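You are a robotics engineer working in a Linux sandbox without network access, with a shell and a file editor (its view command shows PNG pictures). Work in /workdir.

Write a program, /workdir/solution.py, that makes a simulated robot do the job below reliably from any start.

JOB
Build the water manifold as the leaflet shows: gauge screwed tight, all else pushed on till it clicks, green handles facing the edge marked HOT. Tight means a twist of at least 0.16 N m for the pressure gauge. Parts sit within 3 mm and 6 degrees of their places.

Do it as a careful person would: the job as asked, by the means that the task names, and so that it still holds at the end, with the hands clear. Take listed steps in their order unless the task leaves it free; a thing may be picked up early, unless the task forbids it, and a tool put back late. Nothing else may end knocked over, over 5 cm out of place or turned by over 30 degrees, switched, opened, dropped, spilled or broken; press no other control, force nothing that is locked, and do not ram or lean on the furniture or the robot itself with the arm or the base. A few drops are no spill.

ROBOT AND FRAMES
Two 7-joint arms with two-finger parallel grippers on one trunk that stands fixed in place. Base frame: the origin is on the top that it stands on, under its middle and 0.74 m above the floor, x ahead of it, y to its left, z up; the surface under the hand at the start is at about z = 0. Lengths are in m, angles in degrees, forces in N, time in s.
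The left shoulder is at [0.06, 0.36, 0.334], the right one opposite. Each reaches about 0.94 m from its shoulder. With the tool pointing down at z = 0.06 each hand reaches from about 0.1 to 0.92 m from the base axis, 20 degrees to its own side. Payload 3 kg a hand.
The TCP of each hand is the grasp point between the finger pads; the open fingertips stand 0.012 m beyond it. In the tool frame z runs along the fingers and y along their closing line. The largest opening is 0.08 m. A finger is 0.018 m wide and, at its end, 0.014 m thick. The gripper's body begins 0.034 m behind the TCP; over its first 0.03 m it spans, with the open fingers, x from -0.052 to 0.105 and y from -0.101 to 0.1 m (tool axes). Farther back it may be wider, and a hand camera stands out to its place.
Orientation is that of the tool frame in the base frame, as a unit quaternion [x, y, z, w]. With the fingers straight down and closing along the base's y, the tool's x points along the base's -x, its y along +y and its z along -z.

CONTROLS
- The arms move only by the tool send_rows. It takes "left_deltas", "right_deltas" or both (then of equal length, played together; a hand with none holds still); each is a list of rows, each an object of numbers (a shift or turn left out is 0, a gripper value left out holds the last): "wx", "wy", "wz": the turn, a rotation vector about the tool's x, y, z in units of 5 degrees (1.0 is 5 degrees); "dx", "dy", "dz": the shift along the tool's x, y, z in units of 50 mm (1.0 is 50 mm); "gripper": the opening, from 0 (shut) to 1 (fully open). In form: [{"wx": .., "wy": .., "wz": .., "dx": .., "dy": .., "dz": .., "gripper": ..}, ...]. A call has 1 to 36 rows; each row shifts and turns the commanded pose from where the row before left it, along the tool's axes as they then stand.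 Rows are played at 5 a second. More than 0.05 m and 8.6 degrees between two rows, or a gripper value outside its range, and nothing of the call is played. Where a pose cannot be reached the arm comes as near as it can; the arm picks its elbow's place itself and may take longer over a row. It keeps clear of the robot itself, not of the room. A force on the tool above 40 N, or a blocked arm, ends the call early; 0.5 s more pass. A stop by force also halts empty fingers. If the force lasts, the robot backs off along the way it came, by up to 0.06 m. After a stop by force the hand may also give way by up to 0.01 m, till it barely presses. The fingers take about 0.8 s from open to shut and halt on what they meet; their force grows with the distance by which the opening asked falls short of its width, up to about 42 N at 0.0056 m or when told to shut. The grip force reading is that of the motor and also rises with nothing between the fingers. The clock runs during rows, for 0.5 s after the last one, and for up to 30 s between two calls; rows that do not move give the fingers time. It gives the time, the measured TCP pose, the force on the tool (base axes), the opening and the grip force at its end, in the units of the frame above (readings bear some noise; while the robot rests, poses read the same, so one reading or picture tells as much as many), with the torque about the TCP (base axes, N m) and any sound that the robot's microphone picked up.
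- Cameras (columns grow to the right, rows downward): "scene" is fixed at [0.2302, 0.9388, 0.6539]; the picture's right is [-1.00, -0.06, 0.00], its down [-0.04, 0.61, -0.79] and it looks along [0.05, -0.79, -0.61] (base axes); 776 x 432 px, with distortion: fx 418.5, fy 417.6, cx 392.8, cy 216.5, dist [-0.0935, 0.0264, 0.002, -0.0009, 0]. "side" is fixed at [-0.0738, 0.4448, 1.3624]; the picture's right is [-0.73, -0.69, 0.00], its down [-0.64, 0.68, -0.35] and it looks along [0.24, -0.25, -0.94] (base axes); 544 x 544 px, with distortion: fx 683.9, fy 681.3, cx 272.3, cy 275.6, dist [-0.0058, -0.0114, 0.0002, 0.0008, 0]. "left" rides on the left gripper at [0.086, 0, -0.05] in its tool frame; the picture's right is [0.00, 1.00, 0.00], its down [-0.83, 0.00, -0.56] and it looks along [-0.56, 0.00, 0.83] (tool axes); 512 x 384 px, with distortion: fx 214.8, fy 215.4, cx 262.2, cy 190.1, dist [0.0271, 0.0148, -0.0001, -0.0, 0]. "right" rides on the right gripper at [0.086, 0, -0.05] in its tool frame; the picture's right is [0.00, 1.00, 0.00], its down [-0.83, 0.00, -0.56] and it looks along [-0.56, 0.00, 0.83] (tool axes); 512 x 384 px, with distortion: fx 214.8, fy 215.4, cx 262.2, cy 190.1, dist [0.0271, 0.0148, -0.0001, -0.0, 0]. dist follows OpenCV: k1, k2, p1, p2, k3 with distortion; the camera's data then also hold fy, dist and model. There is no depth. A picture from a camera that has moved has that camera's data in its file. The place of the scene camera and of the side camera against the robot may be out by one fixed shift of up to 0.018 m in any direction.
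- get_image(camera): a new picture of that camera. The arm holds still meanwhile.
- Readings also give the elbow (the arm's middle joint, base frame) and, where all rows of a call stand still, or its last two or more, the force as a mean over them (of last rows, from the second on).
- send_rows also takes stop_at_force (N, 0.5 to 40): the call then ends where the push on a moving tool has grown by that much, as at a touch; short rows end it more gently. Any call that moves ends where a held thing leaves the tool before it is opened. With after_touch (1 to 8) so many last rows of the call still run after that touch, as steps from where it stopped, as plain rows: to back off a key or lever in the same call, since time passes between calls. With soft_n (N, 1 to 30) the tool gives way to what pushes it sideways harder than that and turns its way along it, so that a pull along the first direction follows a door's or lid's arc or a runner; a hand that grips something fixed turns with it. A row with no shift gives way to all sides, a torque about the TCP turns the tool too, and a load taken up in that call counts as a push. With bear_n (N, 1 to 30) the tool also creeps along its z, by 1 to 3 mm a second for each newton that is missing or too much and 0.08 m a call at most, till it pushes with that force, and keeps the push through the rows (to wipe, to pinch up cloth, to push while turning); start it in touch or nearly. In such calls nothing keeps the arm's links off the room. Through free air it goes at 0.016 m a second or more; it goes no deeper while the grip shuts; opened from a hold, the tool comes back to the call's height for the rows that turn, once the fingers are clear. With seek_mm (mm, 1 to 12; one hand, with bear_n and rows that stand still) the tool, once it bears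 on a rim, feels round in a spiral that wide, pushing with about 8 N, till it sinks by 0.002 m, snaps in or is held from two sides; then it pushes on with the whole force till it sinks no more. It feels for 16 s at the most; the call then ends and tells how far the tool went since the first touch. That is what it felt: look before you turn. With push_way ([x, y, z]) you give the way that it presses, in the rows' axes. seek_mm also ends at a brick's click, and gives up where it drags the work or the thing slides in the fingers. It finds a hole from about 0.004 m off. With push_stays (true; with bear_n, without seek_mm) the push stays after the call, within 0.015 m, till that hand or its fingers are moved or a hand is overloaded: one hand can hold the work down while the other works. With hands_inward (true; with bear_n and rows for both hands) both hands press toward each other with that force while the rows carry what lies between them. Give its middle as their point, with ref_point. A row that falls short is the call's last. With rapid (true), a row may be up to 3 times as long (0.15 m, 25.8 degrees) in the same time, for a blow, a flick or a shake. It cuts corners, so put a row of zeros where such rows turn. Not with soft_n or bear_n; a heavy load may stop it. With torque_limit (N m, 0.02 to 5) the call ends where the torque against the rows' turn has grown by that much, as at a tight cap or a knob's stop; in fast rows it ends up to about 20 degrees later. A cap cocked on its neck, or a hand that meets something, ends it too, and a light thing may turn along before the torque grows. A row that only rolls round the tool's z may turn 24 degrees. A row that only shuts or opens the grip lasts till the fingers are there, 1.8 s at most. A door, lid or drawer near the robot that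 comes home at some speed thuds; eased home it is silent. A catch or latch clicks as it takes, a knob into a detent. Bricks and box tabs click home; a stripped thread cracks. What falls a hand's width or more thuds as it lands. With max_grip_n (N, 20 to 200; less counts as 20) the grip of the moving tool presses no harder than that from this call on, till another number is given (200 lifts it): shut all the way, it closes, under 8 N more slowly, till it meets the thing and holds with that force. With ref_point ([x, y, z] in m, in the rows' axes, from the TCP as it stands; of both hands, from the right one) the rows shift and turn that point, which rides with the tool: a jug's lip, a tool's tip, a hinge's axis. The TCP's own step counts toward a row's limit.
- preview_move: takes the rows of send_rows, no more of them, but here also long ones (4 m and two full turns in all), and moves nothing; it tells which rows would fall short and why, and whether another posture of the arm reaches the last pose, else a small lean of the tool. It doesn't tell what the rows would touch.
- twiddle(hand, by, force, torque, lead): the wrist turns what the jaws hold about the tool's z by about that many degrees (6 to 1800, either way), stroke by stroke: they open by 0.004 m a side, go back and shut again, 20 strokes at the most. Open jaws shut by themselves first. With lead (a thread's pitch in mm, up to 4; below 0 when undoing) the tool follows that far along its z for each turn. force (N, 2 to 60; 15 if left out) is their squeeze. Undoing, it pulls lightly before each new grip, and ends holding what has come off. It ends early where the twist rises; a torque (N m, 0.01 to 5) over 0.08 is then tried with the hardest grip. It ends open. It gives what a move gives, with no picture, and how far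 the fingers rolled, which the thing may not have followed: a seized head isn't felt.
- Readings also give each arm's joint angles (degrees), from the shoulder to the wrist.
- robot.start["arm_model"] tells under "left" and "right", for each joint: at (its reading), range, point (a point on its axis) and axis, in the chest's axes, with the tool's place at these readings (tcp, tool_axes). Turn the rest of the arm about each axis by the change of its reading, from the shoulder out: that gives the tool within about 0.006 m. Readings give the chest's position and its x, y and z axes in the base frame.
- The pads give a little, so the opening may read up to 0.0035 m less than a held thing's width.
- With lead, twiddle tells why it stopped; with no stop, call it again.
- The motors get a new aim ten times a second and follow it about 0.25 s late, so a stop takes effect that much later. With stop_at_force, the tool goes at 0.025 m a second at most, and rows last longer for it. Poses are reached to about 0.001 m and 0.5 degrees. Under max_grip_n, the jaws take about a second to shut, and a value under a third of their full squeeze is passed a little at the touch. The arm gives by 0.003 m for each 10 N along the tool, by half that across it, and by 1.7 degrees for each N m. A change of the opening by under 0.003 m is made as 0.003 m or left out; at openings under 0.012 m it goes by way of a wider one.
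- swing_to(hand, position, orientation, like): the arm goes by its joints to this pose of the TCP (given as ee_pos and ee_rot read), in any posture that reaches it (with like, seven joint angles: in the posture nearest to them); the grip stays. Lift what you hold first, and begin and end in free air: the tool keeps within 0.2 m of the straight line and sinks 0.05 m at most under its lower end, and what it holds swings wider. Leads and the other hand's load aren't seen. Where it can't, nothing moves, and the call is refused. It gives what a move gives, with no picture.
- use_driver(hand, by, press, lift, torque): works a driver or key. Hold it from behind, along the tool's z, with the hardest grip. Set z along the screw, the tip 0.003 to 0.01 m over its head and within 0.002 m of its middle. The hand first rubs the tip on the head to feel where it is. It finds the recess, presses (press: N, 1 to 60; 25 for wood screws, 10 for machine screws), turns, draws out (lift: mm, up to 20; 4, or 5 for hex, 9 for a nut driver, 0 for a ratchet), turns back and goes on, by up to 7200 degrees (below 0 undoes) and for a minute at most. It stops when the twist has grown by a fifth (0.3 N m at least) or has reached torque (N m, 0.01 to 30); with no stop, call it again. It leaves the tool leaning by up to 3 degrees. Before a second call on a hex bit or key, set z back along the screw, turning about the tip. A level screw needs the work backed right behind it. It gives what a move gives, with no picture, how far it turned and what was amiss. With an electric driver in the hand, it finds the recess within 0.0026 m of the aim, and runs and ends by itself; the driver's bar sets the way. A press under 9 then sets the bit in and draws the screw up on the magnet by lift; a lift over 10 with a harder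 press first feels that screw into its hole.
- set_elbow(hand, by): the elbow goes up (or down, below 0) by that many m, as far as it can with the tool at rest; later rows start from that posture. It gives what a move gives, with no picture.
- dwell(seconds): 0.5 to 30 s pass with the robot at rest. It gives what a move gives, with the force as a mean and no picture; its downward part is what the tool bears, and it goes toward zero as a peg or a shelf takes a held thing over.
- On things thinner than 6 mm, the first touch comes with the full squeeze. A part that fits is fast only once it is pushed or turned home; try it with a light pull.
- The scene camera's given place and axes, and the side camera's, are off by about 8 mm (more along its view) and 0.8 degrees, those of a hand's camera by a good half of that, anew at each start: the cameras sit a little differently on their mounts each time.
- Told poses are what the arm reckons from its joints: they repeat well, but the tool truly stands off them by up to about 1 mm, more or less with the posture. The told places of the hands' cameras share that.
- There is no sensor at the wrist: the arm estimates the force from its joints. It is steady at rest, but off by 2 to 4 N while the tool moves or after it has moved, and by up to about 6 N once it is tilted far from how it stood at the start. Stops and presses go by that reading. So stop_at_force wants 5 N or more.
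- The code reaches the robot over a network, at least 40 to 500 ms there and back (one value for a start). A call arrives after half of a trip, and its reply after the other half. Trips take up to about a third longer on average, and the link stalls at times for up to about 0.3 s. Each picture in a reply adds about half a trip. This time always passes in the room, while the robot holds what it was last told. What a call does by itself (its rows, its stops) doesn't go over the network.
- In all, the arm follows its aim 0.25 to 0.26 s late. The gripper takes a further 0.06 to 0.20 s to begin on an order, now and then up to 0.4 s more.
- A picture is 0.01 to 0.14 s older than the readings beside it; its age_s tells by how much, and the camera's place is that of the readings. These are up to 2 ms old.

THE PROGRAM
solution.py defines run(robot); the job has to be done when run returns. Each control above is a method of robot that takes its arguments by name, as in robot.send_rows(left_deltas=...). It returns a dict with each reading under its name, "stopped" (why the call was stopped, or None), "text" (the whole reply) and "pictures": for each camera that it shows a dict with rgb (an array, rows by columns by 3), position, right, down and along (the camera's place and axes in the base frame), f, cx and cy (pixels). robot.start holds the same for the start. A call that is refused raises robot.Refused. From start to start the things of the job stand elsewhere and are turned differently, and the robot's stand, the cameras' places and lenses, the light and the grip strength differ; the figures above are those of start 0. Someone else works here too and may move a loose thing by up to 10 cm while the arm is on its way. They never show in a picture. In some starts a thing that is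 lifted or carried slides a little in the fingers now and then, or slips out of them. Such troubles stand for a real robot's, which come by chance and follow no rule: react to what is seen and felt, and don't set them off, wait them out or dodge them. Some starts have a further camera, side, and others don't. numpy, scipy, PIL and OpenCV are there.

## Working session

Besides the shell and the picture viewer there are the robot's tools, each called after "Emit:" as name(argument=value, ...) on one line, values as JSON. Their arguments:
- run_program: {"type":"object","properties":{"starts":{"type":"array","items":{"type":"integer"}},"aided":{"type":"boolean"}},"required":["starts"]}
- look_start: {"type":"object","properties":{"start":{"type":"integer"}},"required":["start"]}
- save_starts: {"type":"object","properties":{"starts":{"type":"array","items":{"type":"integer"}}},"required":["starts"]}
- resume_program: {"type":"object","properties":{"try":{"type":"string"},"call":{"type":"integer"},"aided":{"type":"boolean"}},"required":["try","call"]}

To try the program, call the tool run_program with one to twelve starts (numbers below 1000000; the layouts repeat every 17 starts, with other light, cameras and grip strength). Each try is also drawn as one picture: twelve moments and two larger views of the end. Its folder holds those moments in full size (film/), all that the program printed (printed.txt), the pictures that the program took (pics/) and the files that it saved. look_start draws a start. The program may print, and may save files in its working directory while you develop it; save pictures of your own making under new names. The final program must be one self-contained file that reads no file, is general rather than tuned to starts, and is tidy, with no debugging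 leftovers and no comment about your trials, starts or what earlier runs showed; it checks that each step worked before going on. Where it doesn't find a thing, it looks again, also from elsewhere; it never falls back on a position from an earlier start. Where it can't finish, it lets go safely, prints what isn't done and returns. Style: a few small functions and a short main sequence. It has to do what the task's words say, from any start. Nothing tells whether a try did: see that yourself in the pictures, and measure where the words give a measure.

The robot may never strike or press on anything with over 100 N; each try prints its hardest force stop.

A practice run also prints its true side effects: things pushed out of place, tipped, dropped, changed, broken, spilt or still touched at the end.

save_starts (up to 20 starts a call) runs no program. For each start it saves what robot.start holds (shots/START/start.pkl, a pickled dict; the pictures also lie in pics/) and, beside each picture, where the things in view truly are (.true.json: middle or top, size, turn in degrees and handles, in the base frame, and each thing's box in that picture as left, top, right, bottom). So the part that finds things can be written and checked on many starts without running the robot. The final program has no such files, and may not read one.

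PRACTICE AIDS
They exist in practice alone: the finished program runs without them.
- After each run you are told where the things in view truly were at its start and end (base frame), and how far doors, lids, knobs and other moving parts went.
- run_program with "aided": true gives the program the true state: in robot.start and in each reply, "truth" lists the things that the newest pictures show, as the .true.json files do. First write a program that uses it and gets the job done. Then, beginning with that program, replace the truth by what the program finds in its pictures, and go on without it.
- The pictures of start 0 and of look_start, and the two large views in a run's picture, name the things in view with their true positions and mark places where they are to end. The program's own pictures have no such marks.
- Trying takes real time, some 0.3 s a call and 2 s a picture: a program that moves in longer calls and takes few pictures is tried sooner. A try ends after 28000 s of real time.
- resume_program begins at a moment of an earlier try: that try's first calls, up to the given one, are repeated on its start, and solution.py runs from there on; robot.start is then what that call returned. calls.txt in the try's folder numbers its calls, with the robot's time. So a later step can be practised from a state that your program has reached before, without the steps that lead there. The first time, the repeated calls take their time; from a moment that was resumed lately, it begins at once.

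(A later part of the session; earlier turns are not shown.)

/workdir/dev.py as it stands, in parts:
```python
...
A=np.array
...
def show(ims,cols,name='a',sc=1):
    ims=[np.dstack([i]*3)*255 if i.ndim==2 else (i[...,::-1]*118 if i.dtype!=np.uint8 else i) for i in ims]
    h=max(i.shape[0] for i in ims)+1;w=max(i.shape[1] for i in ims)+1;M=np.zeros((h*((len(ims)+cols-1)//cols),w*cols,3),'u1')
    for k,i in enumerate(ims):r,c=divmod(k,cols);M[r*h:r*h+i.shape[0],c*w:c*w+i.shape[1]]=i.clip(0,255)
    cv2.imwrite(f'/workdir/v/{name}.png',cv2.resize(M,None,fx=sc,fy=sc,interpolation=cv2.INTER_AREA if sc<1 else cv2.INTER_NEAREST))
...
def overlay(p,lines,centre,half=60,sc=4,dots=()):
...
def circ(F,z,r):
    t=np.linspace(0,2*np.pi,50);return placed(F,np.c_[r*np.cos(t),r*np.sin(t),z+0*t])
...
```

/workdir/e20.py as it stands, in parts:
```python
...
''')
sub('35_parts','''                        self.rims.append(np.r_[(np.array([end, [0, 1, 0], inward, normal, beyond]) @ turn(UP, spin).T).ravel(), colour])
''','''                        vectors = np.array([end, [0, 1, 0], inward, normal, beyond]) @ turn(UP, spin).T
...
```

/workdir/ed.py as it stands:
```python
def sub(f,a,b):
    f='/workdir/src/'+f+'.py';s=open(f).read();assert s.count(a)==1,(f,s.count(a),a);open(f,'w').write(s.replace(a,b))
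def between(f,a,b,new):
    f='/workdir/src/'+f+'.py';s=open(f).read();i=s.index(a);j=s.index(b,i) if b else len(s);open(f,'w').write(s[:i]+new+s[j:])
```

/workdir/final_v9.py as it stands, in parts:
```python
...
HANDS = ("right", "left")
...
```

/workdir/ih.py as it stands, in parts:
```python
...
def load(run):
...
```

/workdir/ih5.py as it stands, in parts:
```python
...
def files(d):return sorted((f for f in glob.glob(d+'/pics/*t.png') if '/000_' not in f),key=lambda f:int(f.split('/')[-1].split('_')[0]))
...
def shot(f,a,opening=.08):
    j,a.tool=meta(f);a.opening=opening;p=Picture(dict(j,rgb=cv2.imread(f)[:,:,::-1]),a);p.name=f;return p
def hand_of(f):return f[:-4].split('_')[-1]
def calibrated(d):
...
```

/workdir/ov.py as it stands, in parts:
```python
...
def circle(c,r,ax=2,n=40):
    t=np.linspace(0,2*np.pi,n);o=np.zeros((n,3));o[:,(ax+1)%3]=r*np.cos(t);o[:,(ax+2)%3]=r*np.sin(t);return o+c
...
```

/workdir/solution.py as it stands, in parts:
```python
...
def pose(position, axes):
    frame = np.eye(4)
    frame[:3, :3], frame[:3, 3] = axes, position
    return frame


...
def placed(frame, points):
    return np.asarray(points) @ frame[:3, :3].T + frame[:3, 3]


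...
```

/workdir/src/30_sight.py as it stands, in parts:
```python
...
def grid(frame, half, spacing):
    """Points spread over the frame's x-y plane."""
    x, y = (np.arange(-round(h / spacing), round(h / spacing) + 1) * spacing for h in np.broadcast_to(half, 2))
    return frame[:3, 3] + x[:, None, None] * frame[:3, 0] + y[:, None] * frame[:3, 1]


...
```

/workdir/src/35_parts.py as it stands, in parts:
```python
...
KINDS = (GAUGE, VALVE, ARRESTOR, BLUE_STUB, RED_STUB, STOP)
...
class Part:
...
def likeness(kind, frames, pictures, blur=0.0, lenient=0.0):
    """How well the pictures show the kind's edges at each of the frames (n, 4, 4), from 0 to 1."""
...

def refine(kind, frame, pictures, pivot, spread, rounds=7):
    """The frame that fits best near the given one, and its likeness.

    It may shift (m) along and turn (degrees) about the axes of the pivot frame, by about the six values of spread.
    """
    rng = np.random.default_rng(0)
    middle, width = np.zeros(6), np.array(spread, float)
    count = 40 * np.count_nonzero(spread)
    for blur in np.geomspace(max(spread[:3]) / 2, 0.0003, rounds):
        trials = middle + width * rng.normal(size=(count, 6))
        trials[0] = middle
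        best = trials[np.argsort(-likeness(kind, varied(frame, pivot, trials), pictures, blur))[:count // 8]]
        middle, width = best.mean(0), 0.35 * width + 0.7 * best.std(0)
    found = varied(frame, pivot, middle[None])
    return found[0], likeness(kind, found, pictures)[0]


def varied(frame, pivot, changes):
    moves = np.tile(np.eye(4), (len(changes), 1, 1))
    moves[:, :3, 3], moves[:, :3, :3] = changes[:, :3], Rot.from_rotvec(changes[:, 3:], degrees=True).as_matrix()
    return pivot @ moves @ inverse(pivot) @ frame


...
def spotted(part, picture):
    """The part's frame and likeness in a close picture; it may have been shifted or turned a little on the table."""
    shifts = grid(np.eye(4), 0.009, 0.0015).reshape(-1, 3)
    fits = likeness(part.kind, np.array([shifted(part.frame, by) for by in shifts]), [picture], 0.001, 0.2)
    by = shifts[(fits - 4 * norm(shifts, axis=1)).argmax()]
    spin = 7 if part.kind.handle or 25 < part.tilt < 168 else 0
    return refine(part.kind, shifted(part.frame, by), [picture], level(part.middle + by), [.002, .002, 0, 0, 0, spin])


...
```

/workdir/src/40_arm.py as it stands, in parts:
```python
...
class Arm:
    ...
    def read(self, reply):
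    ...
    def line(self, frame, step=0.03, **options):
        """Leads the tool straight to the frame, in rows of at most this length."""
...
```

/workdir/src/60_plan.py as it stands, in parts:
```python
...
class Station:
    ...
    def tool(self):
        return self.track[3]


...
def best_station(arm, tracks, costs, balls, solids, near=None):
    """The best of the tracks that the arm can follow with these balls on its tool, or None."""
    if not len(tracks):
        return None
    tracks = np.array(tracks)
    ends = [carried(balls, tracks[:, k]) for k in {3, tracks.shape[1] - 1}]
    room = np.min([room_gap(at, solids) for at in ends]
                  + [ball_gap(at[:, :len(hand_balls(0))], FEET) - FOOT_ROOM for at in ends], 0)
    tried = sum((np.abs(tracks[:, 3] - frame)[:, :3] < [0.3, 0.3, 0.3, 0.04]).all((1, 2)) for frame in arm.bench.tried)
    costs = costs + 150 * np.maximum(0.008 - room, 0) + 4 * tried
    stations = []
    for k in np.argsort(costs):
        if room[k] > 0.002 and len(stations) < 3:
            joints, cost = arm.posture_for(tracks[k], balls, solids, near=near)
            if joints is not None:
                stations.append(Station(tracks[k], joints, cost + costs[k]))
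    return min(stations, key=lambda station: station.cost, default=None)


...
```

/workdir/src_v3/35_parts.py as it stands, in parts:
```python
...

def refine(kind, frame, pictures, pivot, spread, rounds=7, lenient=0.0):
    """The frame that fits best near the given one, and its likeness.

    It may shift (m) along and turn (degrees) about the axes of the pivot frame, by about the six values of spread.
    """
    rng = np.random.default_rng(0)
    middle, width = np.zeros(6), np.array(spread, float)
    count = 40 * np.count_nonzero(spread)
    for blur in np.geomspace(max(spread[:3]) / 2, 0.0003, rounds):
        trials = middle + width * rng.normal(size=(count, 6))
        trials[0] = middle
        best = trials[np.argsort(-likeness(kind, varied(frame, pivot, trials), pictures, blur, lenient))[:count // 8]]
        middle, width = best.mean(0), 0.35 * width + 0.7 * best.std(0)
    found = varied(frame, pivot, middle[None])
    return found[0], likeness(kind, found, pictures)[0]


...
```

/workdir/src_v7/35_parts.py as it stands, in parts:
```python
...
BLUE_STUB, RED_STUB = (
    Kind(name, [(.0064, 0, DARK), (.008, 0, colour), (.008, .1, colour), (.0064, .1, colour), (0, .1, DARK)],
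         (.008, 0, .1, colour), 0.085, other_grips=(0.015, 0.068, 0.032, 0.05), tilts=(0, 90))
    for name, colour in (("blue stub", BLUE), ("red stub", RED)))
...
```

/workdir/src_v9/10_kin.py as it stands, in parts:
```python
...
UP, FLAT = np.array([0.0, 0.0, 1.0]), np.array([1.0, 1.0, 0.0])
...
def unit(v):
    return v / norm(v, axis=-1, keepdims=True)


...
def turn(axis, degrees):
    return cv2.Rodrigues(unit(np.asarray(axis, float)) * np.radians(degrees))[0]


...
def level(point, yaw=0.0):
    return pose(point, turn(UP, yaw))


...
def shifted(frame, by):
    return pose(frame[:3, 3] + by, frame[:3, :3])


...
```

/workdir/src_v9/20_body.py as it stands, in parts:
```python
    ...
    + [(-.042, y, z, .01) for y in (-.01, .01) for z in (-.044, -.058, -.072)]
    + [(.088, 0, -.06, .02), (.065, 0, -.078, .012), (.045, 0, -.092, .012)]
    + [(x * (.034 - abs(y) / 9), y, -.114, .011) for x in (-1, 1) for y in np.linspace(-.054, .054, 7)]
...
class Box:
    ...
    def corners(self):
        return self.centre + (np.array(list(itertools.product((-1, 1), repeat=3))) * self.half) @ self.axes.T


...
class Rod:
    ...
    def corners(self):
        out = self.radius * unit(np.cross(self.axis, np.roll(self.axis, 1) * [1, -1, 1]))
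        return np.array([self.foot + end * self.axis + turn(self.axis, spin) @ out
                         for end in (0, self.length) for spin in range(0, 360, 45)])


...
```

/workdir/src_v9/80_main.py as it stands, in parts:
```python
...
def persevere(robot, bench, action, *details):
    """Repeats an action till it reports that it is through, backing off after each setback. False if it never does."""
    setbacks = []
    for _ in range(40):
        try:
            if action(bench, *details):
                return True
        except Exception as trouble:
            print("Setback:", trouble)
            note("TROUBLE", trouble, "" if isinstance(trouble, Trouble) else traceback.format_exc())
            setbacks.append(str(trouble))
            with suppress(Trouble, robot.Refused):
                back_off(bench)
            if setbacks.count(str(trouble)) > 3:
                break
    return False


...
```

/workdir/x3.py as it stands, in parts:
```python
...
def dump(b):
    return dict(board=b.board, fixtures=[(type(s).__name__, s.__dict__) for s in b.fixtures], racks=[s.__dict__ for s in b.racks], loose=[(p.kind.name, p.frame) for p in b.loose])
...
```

```bash
cd /workdir && cp final_v9.py solution.py && cat > cm.py <<'EOF'
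import pickle,sys
from final_v9 import *
D=pickle.load(open('runs/042_start0/cam.pkl','rb'))
ims=[]
def proj(d,pts):
    R=np.array([d["right"],d["down"],d["along"]]); K=np.array([[d["f"],0,d["cx"]],[0,d["fy"],d["cy"]],[0,0,1]])
    return cv2.projectPoints((np.atleast_2d(pts)-d["position"])@R.T,np.zeros(3),np.zeros(3),K,np.array(d["dist"],float))[0][:,0]
for p,q,d in D:
    T=pose(p,Rot.from_quat(q).as_matrix())
    c=proj(d,placed(T,[0.06,0,-0.06]))[0].astype(int)
    im=cv2.cvtColor(d["rgb"],cv2.COLOR_RGB2BGR); S=2; H=110
    im=cv2.resize(cv2.getRectSubPix(im,(2*H,2*H),(c[0]-.5,c[1]-.5)),None,fx=S,fy=S,interpolation=cv2.INTER_CUBIC)
    im=(255*(im/255)**0.6).astype(np.uint8)
    f=lambda pts:((proj(d,placed(T,pts))-c+H+.5)*S).astype(int)
    cv2.circle(im,tuple(f([0.086,0,-0.05])[0].tolist()),3,(0,0,255),-1)
    for s in (1,-1): cv2.circle(im,tuple(f([0,s*0.04,0.012])[0].tolist()),3,(0,255,0),-1)
    ims.append(im)
ims+=[ims[0]*0]*(-len(ims)%3)
cv2.imwrite('v/m.png',np.vstack([np.hstack(ims[i:i+3]) for i in range(0,len(ims),3)]))
EOF
python cm.py
```

```text
(no output)
```

View /workdir/v/m.png

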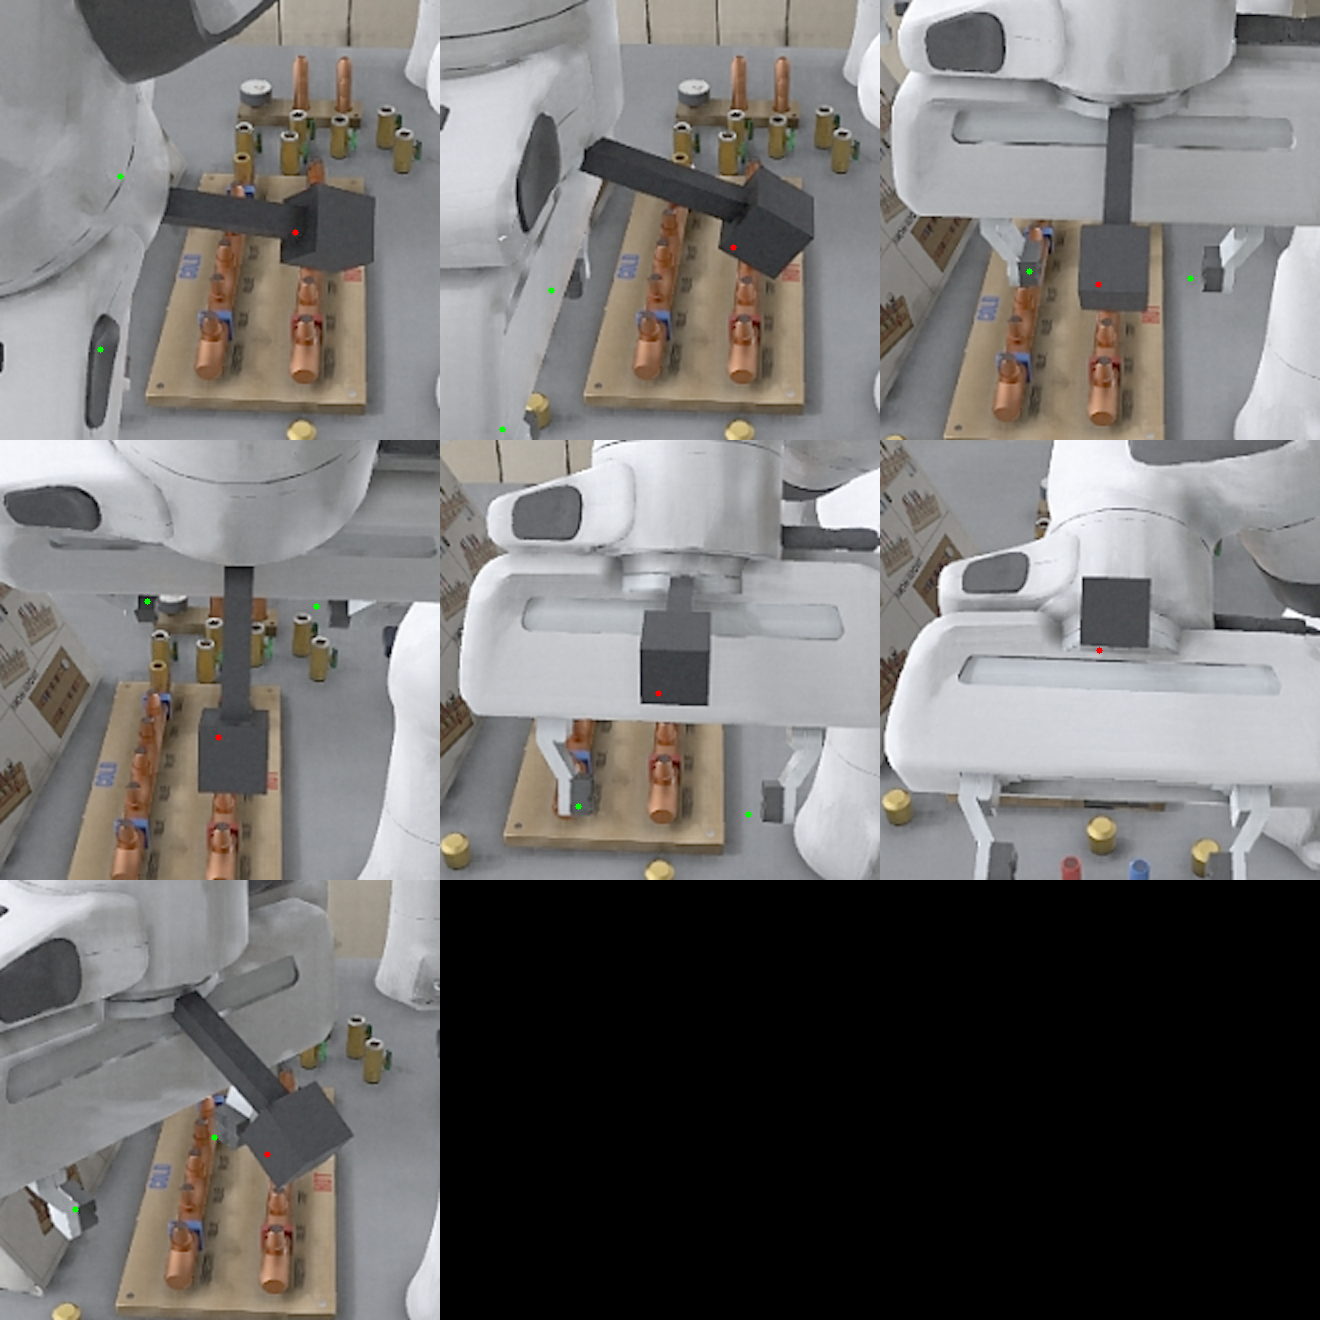

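```bash
cd /workdir && cat >> cm.py <<'EOF'
ax=np.array([[0,1,0],[-0.83,0,-0.56],[-0.56,0,0.83]]).T
for (p,q,d),im in zip(D,ims):
    T=pose(p,Rot.from_quat(q).as_matrix())
    c=proj(d,placed(T,[0.06,0,-0.06]))[0].astype(int)
    f=lambda pts:((proj(d,placed(T,pts))-c+110+.5)*2+[15,3]).astype(int)
    B=Box(np.array([0.086,0,-0.05])-float(sys.argv[1])*ax[:,2],ax,(.012,.012,.012)); P=f(B.corners())
    for i in range(8):
        for b in (1,2,4):
            if not i&b: cv2.line(im,tuple(P[i].tolist()),tuple(P[i|b].tolist()),(0,255,255),1)
    for x,z in ((.065,-.078),(.045,-.092)): cv2.circle(im,tuple(f([x,0,z])[0].tolist()),3,(255,0,255),-1)
cv2.imwrite('v/m.png',np.vstack([np.hstack([ims[i][60:330] for i in r]) for r in ((0,1,2),(4,5,6))]))
print(B.corners().round(4))
EOF
python cm.py 0.013
```

```text
[[ 0.11   -0.012  -0.064 ]
 [ 0.0965 -0.012  -0.0441]
 [ 0.09   -0.012  -0.0775]
 [ 0.0766 -0.012  -0.0576]
 [ 0.11    0.012  -0.064 ]
 [ 0.0965  0.012  -0.0441]
 [ 0.09    0.012  -0.0775]
 [ 0.0766  0.012  -0.0576]]
```

View /workdir/v/m.png

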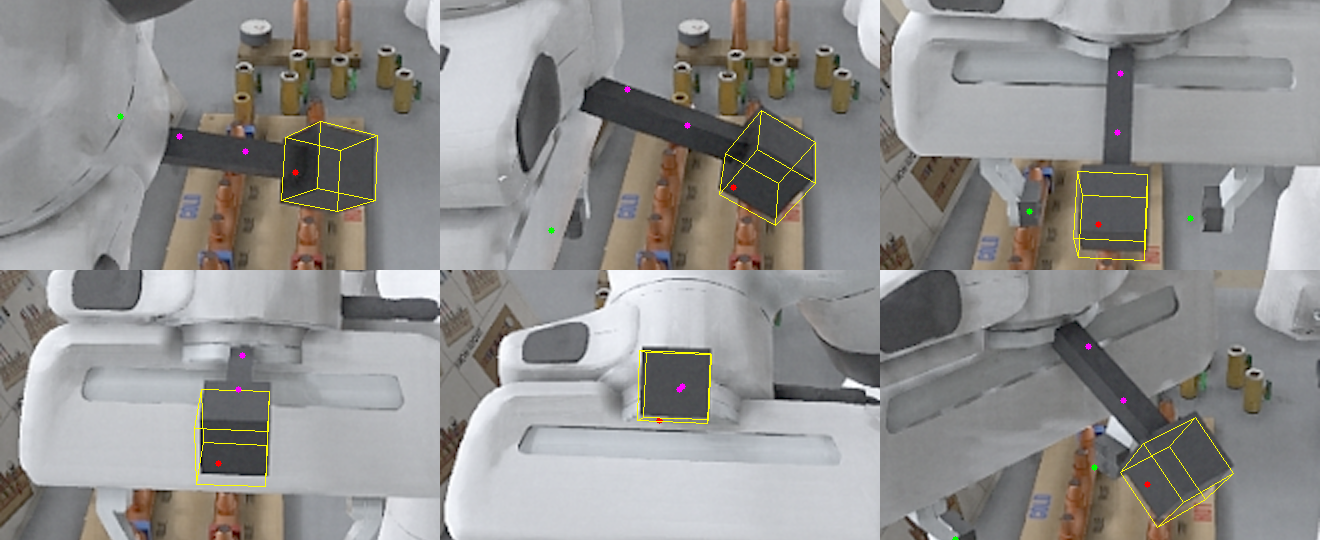

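```bash
cd /workdir && python - <<'EOF'
from final_v9 import *
import pickle
np.set_printoptions(suppress=True,precision=4)
for k in range(0,17,2):
    s=pickle.load(open(f'shots/{k}/start.pkl','rb'))
    o=[]
    for h in HANDS:
        T=pose(s[h+"_ee_pos"],Rot.from_quat(s[h+"_ee_rot"]).as_matrix()); p=s["pictures"][h]
        o+=[placed(inverse(T),p["position"]), T[:3,:3].T@p["along"]]
    print(k,*o)
EOF
cat hv.py; cat dev.py | head -60
```

```text
0 [ 0.0856  0.0003 -0.051 ] [-0.5619 -0.0008  0.8272] [ 0.0857  0.0006 -0.0504] [-0.5623  0.0003  0.8269]
2 [ 0.0857 -0.0003 -0.051 ] [-0.5625 -0.001   0.8268] [ 0.0857 -0.0005 -0.05  ] [-0.5626 -0.0005  0.8268]
4 [ 0.086   0.0004 -0.0511] [-0.5628  0.0014  0.8266] [ 0.0862  0.0006 -0.0504] [-0.5621  0.0018  0.827 ]
6 [ 0.087  -0.0002 -0.051 ] [-0.561   0.0008  0.8278] [ 0.0867 -0.0007 -0.0503] [-0.5611  0.0013  0.8278]
8 [ 0.0862  0.0005 -0.0511] [-0.5622 -0.0017  0.8269] [ 0.0891  0.0002 -0.0485] [-0.5626 -0.0012  0.8267]
10 [ 0.0858 -0.0003 -0.051 ] [-0.5611  0.0023  0.8277] [ 0.0852  0.0002 -0.0501] [-0.5615  0.0012  0.8275]
12 [ 0.0857  0.0006 -0.0508] [-0.562  -0.0003  0.8271] [ 0.0862  0.001  -0.0504] [-0.5623 -0.0006  0.8269]
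14 [ 0.0866  0.0003 -0.0507] [-0.5611 -0.0008  0.8278] [ 0.0866 -0.0001 -0.0502] [-0.561  -0.      0.8277]
16 [ 0.0859  0.     -0.0511] [-0.5621 -0.0014  0.8271] [ 0.0856 -0.0001 -0.0502] [-0.5625 -0.0009  0.8269]
from ih5 import *
rng=np.random.default_rng(0);st=collections.defaultdict(list)
for d in sorted(glob.glob('runs/027_*')+glob.glob('runs/028_*')):
    L=open(d+'/log.txt').read().split('\n');F=files(d);arms=calibrated(d);op={}
    for l in L:
        if m:=re.match(r'(\d+) pic (\d+)',l):f=F[int(m[2])-1]
        if m:=re.match(r'\d+ send (.) .* w (\S+)',l):op[m[1]]=float(m[2])
        if m:=re.match(r'## hover (.*?) ([\d.]+) \[(.*?)\] \| est \[(.*?)\] (\S+)',l):
            kind=next(k for k in KINDS if k.name==m[1]);foot=A(m[4].split(),float)/1e3;f0=A(m[3].split(),float);yaw=float(m[5])-90
            if abs(foot[2]-kind.stands_at)>1e-4:continue
            h=hand_of(f);p=shot(f,arms[h],op[h[0]])
            o=[]
            for r in (0,.007):
                a=rng.uniform(0,6.3);part=Part(kind,level(f0*FLAT+foot[2]*UP+r*A([np.cos(a),np.sin(a),0]),yaw))
                fr,s=spotted(part,p);fo,so=refine(kind,part.frame,[p],level(part.middle),[.002,.002,0,0,0,7*bool(kind.handle)])
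                o+=[norm(fr[:3,3]-foot)*1e3,norm(fo[:3,3]-foot)*1e3]
                if o[-2]>2:print(d,f[-13:],kind.name,r,m[2],'new %.1f s %.2f old %.1f s %.2f'%(o[-2],s,o[-1],so),(fr[:3,3]*1e3).round(1),l[l.find('true'):])
            st[kind.name].append(o)
for k,v in st.items():print(k,len(v),A(v).mean(0).round(2),(A(v)>2).sum(0))
import glob
exec(''.join(open(f).read() for f in sorted(glob.glob('/workdir/src/[0-8]*.py'))))
np.set_printoptions(suppress=True,linewidth=200,precision=3)
A=np.array
import json,types,pickle,time
MOUNT=None
def load_run(d,skip0=True):
    global MOUNT
    st=pickle.load(open('/workdir/shots/0/start.pkl','rb'));p=st['pictures']['right']
    MOUNT=pose([.0864,0,-.0505],np.transpose([[0,1,0],[-.827,0,-.562],[-.562,0,.827]]))
    arms={h:types.SimpleNamespace(hand=h,mount_error=np.zeros(6),casts=[],opening=.08,tool=None,load=None) for h in HANDS};P=[]
    for f in sorted(glob.glob(d+'/pics/*t.png')):
        if skip0 and '/000_' in f:continue
        j=json.load(open(f[:-4]+'.json'));j['rgb']=cv2.imread(f)[:,:,::-1];a=arms[f[:-4].split('_')[-1]]
        a.tool=pose(j['position'],np.transpose([j['right'],j['down'],j['along']]))@np.linalg.inv(MOUNT)
        P.append(Picture(j,a));P[-1].name=f
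    return arms,P
def show(ims,cols,name='a',sc=1):
    ims=[np.dstack([i]*3)*255 if i.ndim==2 else (i[...,::-1]*118 if i.dtype!=np.uint8 else i) for i in ims]
    h=max(i.shape[0] for i in ims)+1;w=max(i.shape[1] for i in ims)+1;M=np.zeros((h*((len(ims)+cols-1)//cols),w*cols,3),'u1')
    for k,i in enumerate(ims):r,c=divmod(k,cols);M[r*h:r*h+i.shape[0],c*w:c*w+i.shape[1]]=i.clip(0,255)
    cv2.imwrite(f'/workdir/v/{name}.png',cv2.resize(M,None,fx=sc,fy=sc,interpolation=cv2.INTER_AREA if sc<1 else cv2.INTER_NEAREST))
def truth(s):
    import fake;return fake.Fake(s%17,globals()).start['truth']
def overlay(p,lines,centre,half=60,sc=4,dots=()):
    c=p.project(centre).round().astype(int);M=np.float32([[sc,0,-(c[0]-half)*sc],[0,sc,-(c[1]-half)*sc]])
    im=cv2.warpAffine((p.rgb[...,::-1]*118).clip(0,255).astype('u1'),M,(2*half*sc,2*half*sc),flags=cv2.INTER_CUBIC)
    for l in lines:
        u=(p.project(l)-c+half)*sc
        if np.abs(u).max()<9000:cv2.polylines(im,[(u*16).astype(np.int32)],False,(255,255,0),1,cv2.LINE_AA,4)
    for d,col in dots:
        for u in ((p.project(d)-c+half)*sc).reshape(-1,2):cv2.circle(im,tuple(int(x) for x in u.clip(-99,9999)),1,col,-1)
    return im
def circ(F,z,r):
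    t=np.linspace(0,2*np.pi,50);return placed(F,np.c_[r*np.cos(t),r*np.sin(t),z+0*t])
E11=np.r_[A([9.06,.81,8.54])/1e3,np.radians([.21,-.02,.3])]
```

```bash
cd /workdir && cat ih5.py | head -30; cat > hv2.py <<'EOF'
from ih5 import *
d='runs/038_start101';F=files(d);arms=calibrated(d)
p=shot(F[23],arms['left'],.0318)
part=Part(RED_STUB,level([0.34,0.581,0]))
fr,s=spotted(part,p);print(fr[:3,3],s, arms['left'].mount_error)
sh=grid(np.eye(4),0.009,0.001)
for blur,len_ in ((0.001,0.2),(0,0)):
    print((likeness(RED_STUB,A([shifted(part.frame,b) for b in sh.reshape(-1,3)]),[p],blur,len_).reshape(sh.shape[:2])*100).astype(int))
ims=[overlay(p,[circ(f,z,.008) for z in (0.02,0.1)],part.middle,50,5) for f in (level([.34,.58,0]),fr)]
show(ims+[cv2.resize((p.rgb[...,::-1]*118).clip(0,255).astype('u1'),(500,375))],3,'a')
EOF
python hv2.py
```

```text
from dev import *
import dev,re,sys,collections,os
def note(*a,**k):pass
dev.note=note
MOUNT=pose([.0864,0,-.0505],np.transpose([[0,1,0],[-.827,0,-.562],[-.562,0,.827]]))
def files(d):return sorted((f for f in glob.glob(d+'/pics/*t.png') if '/000_' not in f),key=lambda f:int(f.split('/')[-1].split('_')[0]))
def meta(f):
    j=json.load(open(f[:-4]+'.json'));return j,pose(j['position'],np.transpose([j['right'],j['down'],j['along']]))@inverse(MOUNT)
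def shot(f,a,opening=.08):
    j,a.tool=meta(f);a.opening=opening;p=Picture(dict(j,rgb=cv2.imread(f)[:,:,::-1]),a);p.name=f;return p
def hand_of(f):return f[:-4].split('_')[-1]
def calibrated(d):
    cache=pickle.load(open('cal5.pkl','rb')) if os.path.exists('cal5.pkl') else {}
    if d not in cache:
        L=open(d+'/log.txt').read().split('\n');F=files(d)
        ns=next(int(m[2]) for l in L[next((i for i,l in enumerate(L) if 'stock' in l or 'hover' in l))::-1] if (m:=re.match(r'(\d+) pic (\d+)',l)))
        arms={h:types.SimpleNamespace(hand=h,mount_error=np.zeros(6),casts=[],load=None) for h in HANDS}
        for h in HANDS:
            arms[h].board=calibrate(arms[h],[shot(f,arms[h]) for f in F[:ns] if hand_of(f)==h],level(A([.315,.19,0])),1 if h=='right' else .002)
        cache[d]=arms;pickle.dump(cache,open('cal5.pkl','wb'))
    return cache[d]
def build():
  D=[]
  for d in sorted(glob.glob('runs/02[5-9]_*')+glob.glob('runs/0[3-9]*')):
    try:S={n:T for n,_,T in pickle.load(open(d+'/truth.pkl','rb'))}
    except Exception:continue
    L=open(d+'/log.txt').read().split('\n');F=files(d)
    try:arms=calibrated(d)
    except Trouble as t:print(d,t);continue
    hold=None
[0.343 0.582 0.   ] 0.2906269123372056 [ 0.001 -0.003  0.008 -0.005 -0.002  0.005]
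[[11 12 13 14 12 14 14 14 11  8  7  7  6  5  5  6  7  7  9]
 [10 12 13 14 14 13 16 15 13 10  8  7  6  6  5  5  6  7  8]
 [ 8 11 12 14 16 15 16 16 15 12  9  8  7  6  6  6  6  7  7]
 [ 7  9 12 13 16 17 18 18 16 14 10  8  8  7  6  6  6  6  7]
 [ 5  8 10 14 15 18 21 21 19 17 13 10  9  8  7  7  6  5  6]
 [ 5  6  8 12 15 18 21 26 22 20 15 11 10  9  7  7  5  5  6]
 [ 6  6  8 10 15 18 23 29 30 25 19 14 11  9  8  6  6  6  5]
 [ 5  6  7  9 12 19 23 31 37 32 23 16 11  9  9  7  6  5  5]
 [ 5  6  7  9 11 16 23 30 37 36 28 18 13 10  8  6  5  5  5]
 [ 6  5  6  8 10 14 20 26 33 35 33 22 13  9  8  7  5  5  5]
 [ 5  6  7  8 10 11 15 22 30 35 35 29 16 10  8  7  6  5  4]
 [ 5  5  6  7  8 10 12 17 26 33 34 32 22 11  8  6  5  5  4]
 [ 5  5  6  7  8  9 10 12 19 29 33 32 27 17  8  6  5  5  5]
 [ 5  4  5  7  7  7  8 10 14 23 31 33 30 22 12  7  6  5  5]
 [ 5  4  5  5  5  6  7  8 10 17 27 32 31 26 18  9  6  6  5]
 [ 5  4  4  4  5  6  6  6  8 12 22 29 31 28 22 15  8  6  5]
 [ 5  4  4  5  5  5  5  5  7  9 17 25 30 30 25 20 13  8  6]
 [ 7  5  5  5  4  5  5  5  6  8 12 21 28 30 29 23 18 12  7]
 [ 7  6  5  5  5  5  5  5  5  7 10 18 25 31 31 26 22 17  9]]
[[ 5  5  6  5  2  5  7  7  5  3  2  1  1  1  1  1  2  2  3]
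 [ 4  6  6  7  6  4  8  8  6  3  2  2  1  1  1  1  1  2  2]
 [ 3  5  6  7  8  6  8  9  8  5  3  2  2  1  1  1  1  2  2]
 [ 2  3  6  7  9  9  9 11  9  7  4  2  2  2  1  1  1  1  2]
 [ 1  2  5  8  9 11 12 12 11  9  6  3  3  2  2  2  1  1  1]
 [ 1  2  3  6  9 11 14 17 14 12  8  5  3  3  2  1  1  1  1]
 [ 2  2  3  4  9 11 15 21 21 16 11  7  4  3  2  1  1  2  1]
 [ 2  2  2  3  6 11 15 23 29 23 14  8  4  3  3  3  1  1  1]
 [ 2  2  2  4  5  8 15 22 29 28 19 10  6  4  3  2  1  1  1]
 [ 2  1  2  3  4  7 12 17 25 27 25 14  6  3  3  2  1  1  1]
 [ 2  2  2  3  4  5  7 13 22 27 28 22  9  4  3  2  1  1  1]
 [ 1  2  2  2  2  4  5  9 18 26 28 26 16  6  3  2  1  1  1]
 [ 1  1  1  2  3  4  4  5 12 23 28 28 23 11  3  2  1  1  1]
 [ 1  1  2  2  2  2  3  4  7 18 27 29 26 18  8  3  2  1  1]
 [ 1  1  1  1  1  2  2  3  4 11 23 28 28 23 14  5  2  2  1]
 [ 1  1  1  1  1  2  2  2  3  7 18 26 28 26 19 11  4  2  1]
 [ 1  1  1  1  1  1  1  1  2  5 13 23 28 28 23 16  9  3  2]
 [ 3  1  1  1  1  1  1  1  2  3  8 18 25 28 26 20 15  8  3]
 [ 3  2  1  1  1  1  1  1  1  2  5 14 22 28 28 23 19 14  6]]
```

View /workdir/v/a.png

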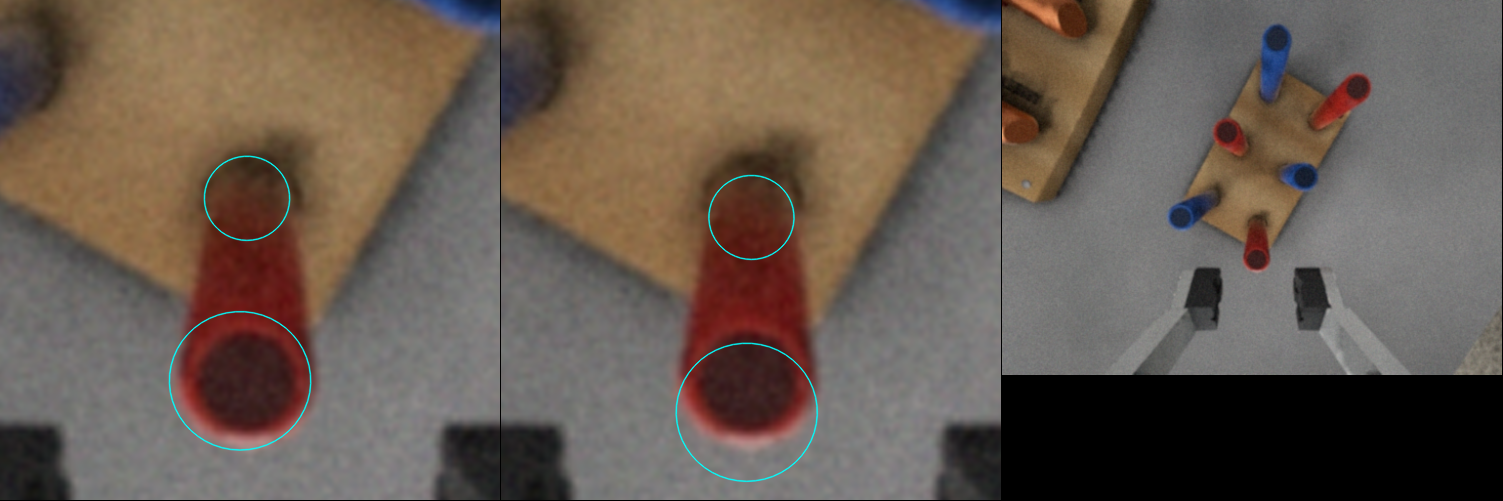

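```bash
cd /workdir && cat > hv3.py <<'EOF'
from ih5 import *
H=[]
for d in sorted(glob.glob('runs/02[7-9]_*')+glob.glob('runs/03[0-48]_*')):
    try:L=open(d+'/log.txt').read().split('\n');F=files(d);arms=calibrated(d)
    except Exception as e:print(d,e);continue
    op={}
    for l in L:
        if m:=re.match(r'(\d+) pic (\d+)',l):f=F[int(m[2])-1]
        if m:=re.match(r'\d+ send (.) .* w (\S+)',l):op[m[1]]=float(m[2])
        if m:=re.match(r'## hover (.*?) ([\d.]+) \[(.*?)\] \| est \[(.*?)\] (\S+) true .*?\[(.*?)\] (\S+) (\S+)',l):
            kind=next(k for k in KINDS if k.name==m[1]);foot=A(m[4].split(),float)/1e3;f0=A(m[3].split(),float);yaw=float(m[5])-90
            if abs(foot[2]-kind.stands_at)>1e-4 or float(m[8])>2:continue
            t=A(m[6].split(),float)/1e3*FLAT
            if kind.handle:t-=.0055*turn(UP,float(m[7])-90)[:,0]
            H.append((d,f,op[hand_of(f)[0]],kind.name,f0,yaw,foot,t,float(m[2])))
pickle.dump(H,open('hovers.pkl','wb'))
st=collections.defaultdict(list)
for d,f,o,k,f0,yaw,foot,t,s in H: st[k].append((norm((foot-t)*FLAT)*1e3,norm((f0-t)*FLAT)*1e3,s))
for k,v in st.items():v=A(v);print(k,len(v),'hover err q50,90,max',np.quantile(v[:,0],[.5,.9,1]).round(1),(v[:,0]>2.5).sum(),'survey',np.quantile(v[:,1],[.5,.9,1]).round(1),'score',np.quantile(v[:,2],[0,.1,.5]).round(2))
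for h in H:
    if norm((h[6]-h[7])*FLAT)>.0025:print(h[1],h[3],((h[6]-h[7])*1e3).round(1),((h[4]-h[7])*1e3).round(1),h[8])
EOF
time python hv3.py
```

```text
end stop 81 hover err q50,90,max [ 0.9  1.6 56.2] 2 survey [ 1.   2.2 53.8] score [0.02 0.33 0.41]
red stub 148 hover err q50,90,max [1.1 2.  4.8] 3 survey [1.  1.4 2.8] score [0.3  0.33 0.36]
valve 228 hover err q50,90,max [1.  1.8 2.4] 0 survey [0.9 1.7 2.8] score [0.3  0.4  0.43]
arrestor 81 hover err q50,90,max [1.  1.8 2.9] 2 survey [1.  2.2 3.6] score [0.39 0.41 0.45]
blue stub 113 hover err q50,90,max [1.2 1.9 2.7] 4 survey [1.  1.4 1.4] score [0.28 0.3  0.34]
runs/027_start6/pics/442_left.png arrestor [-2.9 -0.4  0. ] [0. 1. 0.] 0.468
runs/028_start42/pics/222_left.png end stop [2.  7.1 0. ] [-5.  6.  0.] 0.253
runs/028_start42/pics/827_left.png blue stub [-2.7 -0.5  0. ] [-1.  1.  0.] 0.283
runs/028_start44/pics/122_left.png end stop [ -9.3 -55.4   0. ] [ -9. -53.   0.] 0.025
runs/034_start99/pics/155_left.png blue stub [-2.3 -1.1  0. ] [-1.  0.  0.] 0.295
runs/034_start99/pics/556_left.png blue stub [-2.3 -1.   0. ] [-1.  0.  0.] 0.279
runs/034_start99/pics/588_left.png blue stub [-2.4 -0.7  0. ] [-1.  0.  0.] 0.334
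runs/034_start99/pics/621_left.png red stub [-2.5 -0.2  0. ] [-1.  0.  0.] 0.301
runs/038_start101/pics/164_left.png red stub [3.9 2.8 0. ] [0. 1. 0.] 0.296
runs/038_start101/pics/517_left.png arrestor [-2.5  0.9  0. ] [1. 1. 0.] 0.433
runs/038_start101/pics/678_left.png red stub [2.7 1.5 0. ] [2. 2. 0.] 0.323
real	1m11.359s
user	1m10.044s
sys	0m1.359s
```

```bash
cd /workdir && cat > hv4.py <<'EOF'
from ih5 import *
import dev
H=pickle.load(open('hovers.pkl','rb'));rng=np.random.default_rng(0)
base=dev.likeness
st=collections.defaultdict(list)
def coarse(part,picture):
    shifts = grid(np.eye(4), 0.009, 0.0015).reshape(-1, 3)
    fits = base(part.kind, np.array([shifted(part.frame, by) for by in shifts]), [picture], 0.001, 0.2)
    return shifts[(fits - 4 * norm(shifts, axis=1)).argmax()]
V=[(0,.002),(0,.001),(.2,.002),(.2,.001),(.5,.001),(.8,.001)]
for d,f,o,k,f0,yaw,foot,t,s in H:
    if s<.26 or ('stub' not in k and rng.random()<.5):continue
    kind=next(x for x in KINDS if x.name==k);p=shot(f,calibrated(d)[hand_of(f)],o)
    part=Part(kind,level(f0*FLAT+foot[2]*UP,yaw));by=coarse(part,p);row=[]
    for len_,sp in V:
        dev.likeness=lambda k,fr,P,blur=0,lenient=0:base(k,fr,P,blur,len_)
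        fr,_=refine(kind,shifted(part.frame,by),[p],level(part.middle+by),[sp,sp,0,0,0,7*bool(kind.handle)])
        e=(fr[:3,3]-t)*FLAT; x=unit(p.tool[:3,0]*FLAT)
        row.append([e@x*1e3,e@np.cross(UP,x)*1e3])
    st[k].append(row)
    if np.abs(row).max()>2.8:print(f,k,A(row)[:,0].round(1))
for k,v in st.items():
    v=A(v);print(k,len(v))
    for i,x in enumerate(V):print('  ',x,'mean',v[:,i].mean(0).round(2),'sd',v[:,i].std(0).round(2),'max',np.abs(v[:,i]).max(0).round(1))
EOF
time python hv4.py
```

```text
runs/027_start6/pics/442_left.png arrestor [2.9 2.9 3.  3.  3.1 3.4]
runs/028_start49/pics/235_right.png arrestor [2.4 2.4 2.5 2.5 2.6 3. ]
runs/029_start66/pics/584_left.png arrestor [2.9 2.9 1.6 1.6 1.4 0.6]
runs/038_start101/pics/164_left.png red stub [-3.6  1.1  1.   1.   1.  -0.5]
end stop 42
   (0, 0.002) mean [ 0.29 -0.01] sd [0.68 0.6 ] max [1.5 1.7]
   (0, 0.001) mean [ 0.29 -0.01] sd [0.69 0.6 ] max [1.5 1.7]
   (0.2, 0.002) mean [ 0.3  -0.01] sd [0.68 0.61] max [1.4 1.7]
   (0.2, 0.001) mean [ 0.3  -0.02] sd [0.68 0.6 ] max [1.4 1.7]
   (0.5, 0.001) mean [ 0.31 -0.03] sd [0.66 0.61] max [1.4 1.7]
   (0.8, 0.001) mean [ 0.45 -0.04] sd [0.68 0.63] max [1.8 1.8]
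red stub 148
   (0, 0.002) mean [ 0.77 -0.03] sd [0.83 0.64] max [3.6 1.5]
   (0, 0.001) mean [ 0.8  -0.03] sd [0.73 0.64] max [2.4 1.5]
   (0.2, 0.002) mean [ 0.76 -0.02] sd [0.69 0.64] max [2.3 1.4]
   (0.2, 0.001) mean [ 0.75 -0.02] sd [0.7  0.65] max [2.3 1.6]
   (0.5, 0.001) mean [ 0.22 -0.  ] sd [0.81 0.65] max [2.2 1.4]
   (0.8, 0.001) mean [-0.3   0.07] sd [0.74 0.66] max [2.2 1.6]
valve 123
   (0, 0.002) mean [-0.36 -0.33] sd [0.71 0.74] max [2.1 2.1]
   (0, 0.001) mean [-0.37 -0.33] sd [0.71 0.74] max [2.1 2.1]
   (0.2, 0.002) mean [-0.38 -0.31] sd [0.71 0.72] max [2.1 2. ]
   (0.2, 0.001) mean [-0.38 -0.31] sd [0.7  0.72] max [2.1 2. ]
   (0.5, 0.001) mean [-0.41 -0.28] sd [0.71 0.71] max [2.1 1.9]
   (0.8, 0.001) mean [-0.42 -0.23] sd [0.71 0.73] max [2.1 1.9]
arrestor 44
   (0, 0.002) mean [0.92 0.01] sd [0.86 0.55] max [2.9 1.5]
   (0, 0.001) mean [0.94 0.02] sd [0.86 0.56] max [2.9 1.5]
   (0.2, 0.002) mean [0.81 0.02] sd [0.86 0.56] max [3.  1.5]
   (0.2, 0.001) mean [0.82 0.03] sd [0.86 0.56] max [3.  1.5]
   (0.5, 0.001) mean [ 0.52 -0.01] sd [0.97 0.6 ] max [3.1 1.6]
   (0.8, 0.001) mean [ 0.31 -0.02] sd [1.09 0.61] max [3.4 1.6]
blue stub 113
   (0, 0.002) mean [ 0.99 -0.1 ] sd [0.59 0.63] max [2.4 1.7]
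   (0, 0.001) mean [ 0.95 -0.1 ] sd [0.67 0.63] max [2.3 1.7]
   (0.2, 0.002) mean [ 0.71 -0.11] sd [0.8  0.63] max [2.4 1.8]
   (0.2, 0.001) mean [ 0.65 -0.11] sd [0.84 0.63] max [2.4 1.8]
   (0.5, 0.001) mean [-0.01 -0.07] sd [0.8  0.63] max [2.1 1.9]
   (0.8, 0.001) mean [-0.38  0.  ] sd [0.69 0.65] max [1.6 1.8]
real	4m45.649s
user	4m45.240s
sys	0m0.344s
```

```bash
cd /workdir && cat > e21.py <<'EOF'
from ed import *
sub('20_body','[(.088, 0, -.06, .02), (.065, 0, -.078, .012), (.045, 0, -.092, .012)]','[(.094, 0, -.062, .021), (.067, 0, -.076, .011), (.047, 0, -.088, .011)]')
sub('35_parts','def refine(kind, frame, pictures, pivot, spread, rounds=7):','def refine(kind, frame, pictures, pivot, spread, rounds=7, lenient=0.0):')
sub('35_parts','''        best = trials[np.argsort(-likeness(kind, varied(frame, pivot, trials), pictures, blur))[:count // 8]]
''','''        best = trials[np.argsort(-likeness(kind, varied(frame, pivot, trials), pictures, blur, lenient))[:count // 8]]
''')
sub('35_parts','''    spin = 7 if part.kind.handle or 25 < part.tilt < 168 else 0
    return refine(part.kind, shifted(part.frame, by), [picture], level(part.middle + by), [.002, .002, 0, 0, 0, spin])
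''','''    reach, spin = (0.002, 7) if 25 < part.tilt < 168 else (0.001, 7 * bool(part.kind.handle))
    return refine(part.kind, shifted(part.frame, by), [picture], level(part.middle + by), [reach, reach, 0, 0, 0, spin],
                  lenient=0.5 * part.on_end)
''')
sub('60_plan','''    costs = costs + 150 * np.maximum(0.008 - room, 0) + 4 * tried
''','''    costs = costs + 150 * np.maximum(0.008 - room, 0) + 4 * tried
    usable = (room > 0.002) & (tried < 2)
''')
sub('60_plan','if room[k] > 0.002 and len(stations) < 3:','if usable[k] and len(stations) < 3:')
sub('80_main','if setbacks.count(str(trouble)) > 3:','if setbacks.count(str(trouble)) > 5:')
EOF
python e21.py; python mkfinal.py; cat tplan.py; cat short.py
```

```text
unknown []
unused top ['run']
unused attrs []
lines 1796 max width 120 over 130: 0
from dev import *
import fake,sys
def note(*a,**k):pass
import dev;dev.note=note
def world(s):
    r=fake.Fake(s,globals());b=Bench(r);b.unseen=[]
    for a in b.arms.values():a.board=level(A([.315,.19,0]));a.read(r.put(a.hand,PARKED[a.hand]))
    R=turn(UP,0)@turn([0,1,0],30);L=pickle.load(open('leaf.pkl','rb'))
    b.fixtures=board_solids(b.board)+[Box(*L[s]) if s in L else Box(A([.5,.2,0])+R@[.06,0,.155],R,(.064,.17,.155))]
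    for t in r.start['truth']:
        k=next(k for k in KINDS if all(w in t['name'] for w in k.name.split()));R=turn(UP,t['yaw']-90)
        b.loose.append(Part(k,pose(A(t['centre'])*[1,1,0]-.0055*R[:,0]*(k is VALVE),R)))
    b.loose.append(Part(GAUGE,level(A([.37,-.195,.008]))))
    if b.missing(STOP):b.loose.append(Part(STOP,level(A([.42,.45,0]))))
    b.holes=[Part(p.kind,p.frame) for p in b.loose if p.kind not in(VALVE,STOP)]
    b.racks=[Box(p.foot*[1,1,0],np.eye(3),(.028,.028,.02)) for p in b.holes]
    return b
def att(T):
    R=T[:3,:3];return round(np.degrees(np.arctan2(-R[0,1],R[1,1]))),round(np.degrees(np.arcsin(R[2,0])))
def held(m):return Part(m.part.kind,inverse(m.grasp.tool)@m.part.frame)
def sim(b,steps,o):
    for places in steps:
      for _ in range(12):
        left=[p for p in places if not p.done]
        if not left:break
        parts=[p for p in b.loose if p.kind is places[0].kind];seats=[partial(seat,place=p) for p in left];m=plan(b,parts,seats)
        if m:
            ld=held(m);b.forget(m.part);ss=[(seat(m.arm,ld,p,m.grasp.joints),k,p) for k,p in enumerate(left)];st,_,pl=min((s for s in ss if s[0]),key=lambda s:s[0].cost+s[1])
            o.append(f'{m.arm.hand[0]}{pl.bar[0]}{pl.number}{att(m.grasp.tool)}>{att(st.tool)}'.replace(' ','')+(f'[{m.grasp.cost:.1f},{st.cost:.1f}]' if max(m.grasp.cost,st.cost)>2.5 else ''))
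            pl.part=Part(pl.kind,pl.frame(b.board));pl.done=True;m.arm.joints=st.joints;m.arm.other.joints=PARKED[m.arm.other.hand];continue
        m=plan_aside(b,parts,parts[0].foot)
        if m:
            ld=held(m);b.forget(m.part);st=m.goal(m.arm,ld,near=m.grasp.joints);p=Part(ld.kind,st.tool@ld.frame)
            if 80<p.tilt<120:
                F=ld.kind.at_rest(90,heading(p.frame[:3,2]),ld.kind.length/2)@level(np.zeros(3),65);p=Part(ld.kind,shifted(F,p.middle*FLAT))
            b.loose.append(p);o.append(f'REST{m.arm.hand[0]}{att(m.grasp.tool)}>{att(st.tool)}@{(p.foot[:2]*1e3).round()}t{p.tilt:.0f}'.replace(' ',''));continue
        part=parts[0];sticks=[x for x in b.loose if x is not part and x.kind.length>=.1]
        m=plan(b,sticks,[partial(shove,part=part,ways=(ways:=ways_out(b,part,seats)))])
        if not m:o.append(f'FAIL {(part.foot*1e3).round()}');b.forget(part);left[0].done=True;continue
        ld=held(m);b.forget(m.part);o.append(f'STICK {m.arm.hand[0]} {ld.kind.name}{att(m.grasp.tool)} {(part.foot[:2]*1e3).round()}');j=m.grasp.joints
        for _ in range(12):
            st=shove(m.arm,ld,part,ways,j)
            if not st:o.append('stuck');break
            w=unit(st.track[-1][:3,3]-st.tool[:3,3]);part.frame=shifted(part.frame,w*STRIDE);j=st.joints;a=st.tool[:3,:3]@ld.frame[:3,2]
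            o.append(f'>{heading(w):.0f}{att(st.tool)}t{angle_between(a,UP):.0f}f{a@w:.1f}c{st.cost:.1f}'.replace(' ',''))
            if plan(b,[part],seats):break
            ways=ways_out(b,part,seats)
        o.append(f'{(part.foot[:2]*1e3).round()}');b.loose.append(m.part)
if __name__=='__main__':
  n=int(sys.argv[1])
  for s in map(int,sys.argv[2:]):
    b=world(s);o=[];t=time.time();sim(b,b.steps[:n],o)
    print(s,round(time.time()-t),' '.join(o),flush=True)
import sys,re
for l in sys.stdin:
    print(re.sub(r'\b[lr][ch]\d\(-?\d+,-?\d+\)>\(-?\d+,-?\d+\)(?!\[) ?','.',l).strip())
```

```bash
cd /workdir && (python tplan.py 7 0 1 2 3 4 5 6 7 8 | python short.py > o1.txt &  python tplan.py 7 9 10 11 12 13 14 15 16 | python short.py > o2.txt; wait); cat o1.txt o2.txt
```

```text
Still running in the background as job /tmp/bash_jobs.1000/c2b6558cd65d (pid 13693).
```

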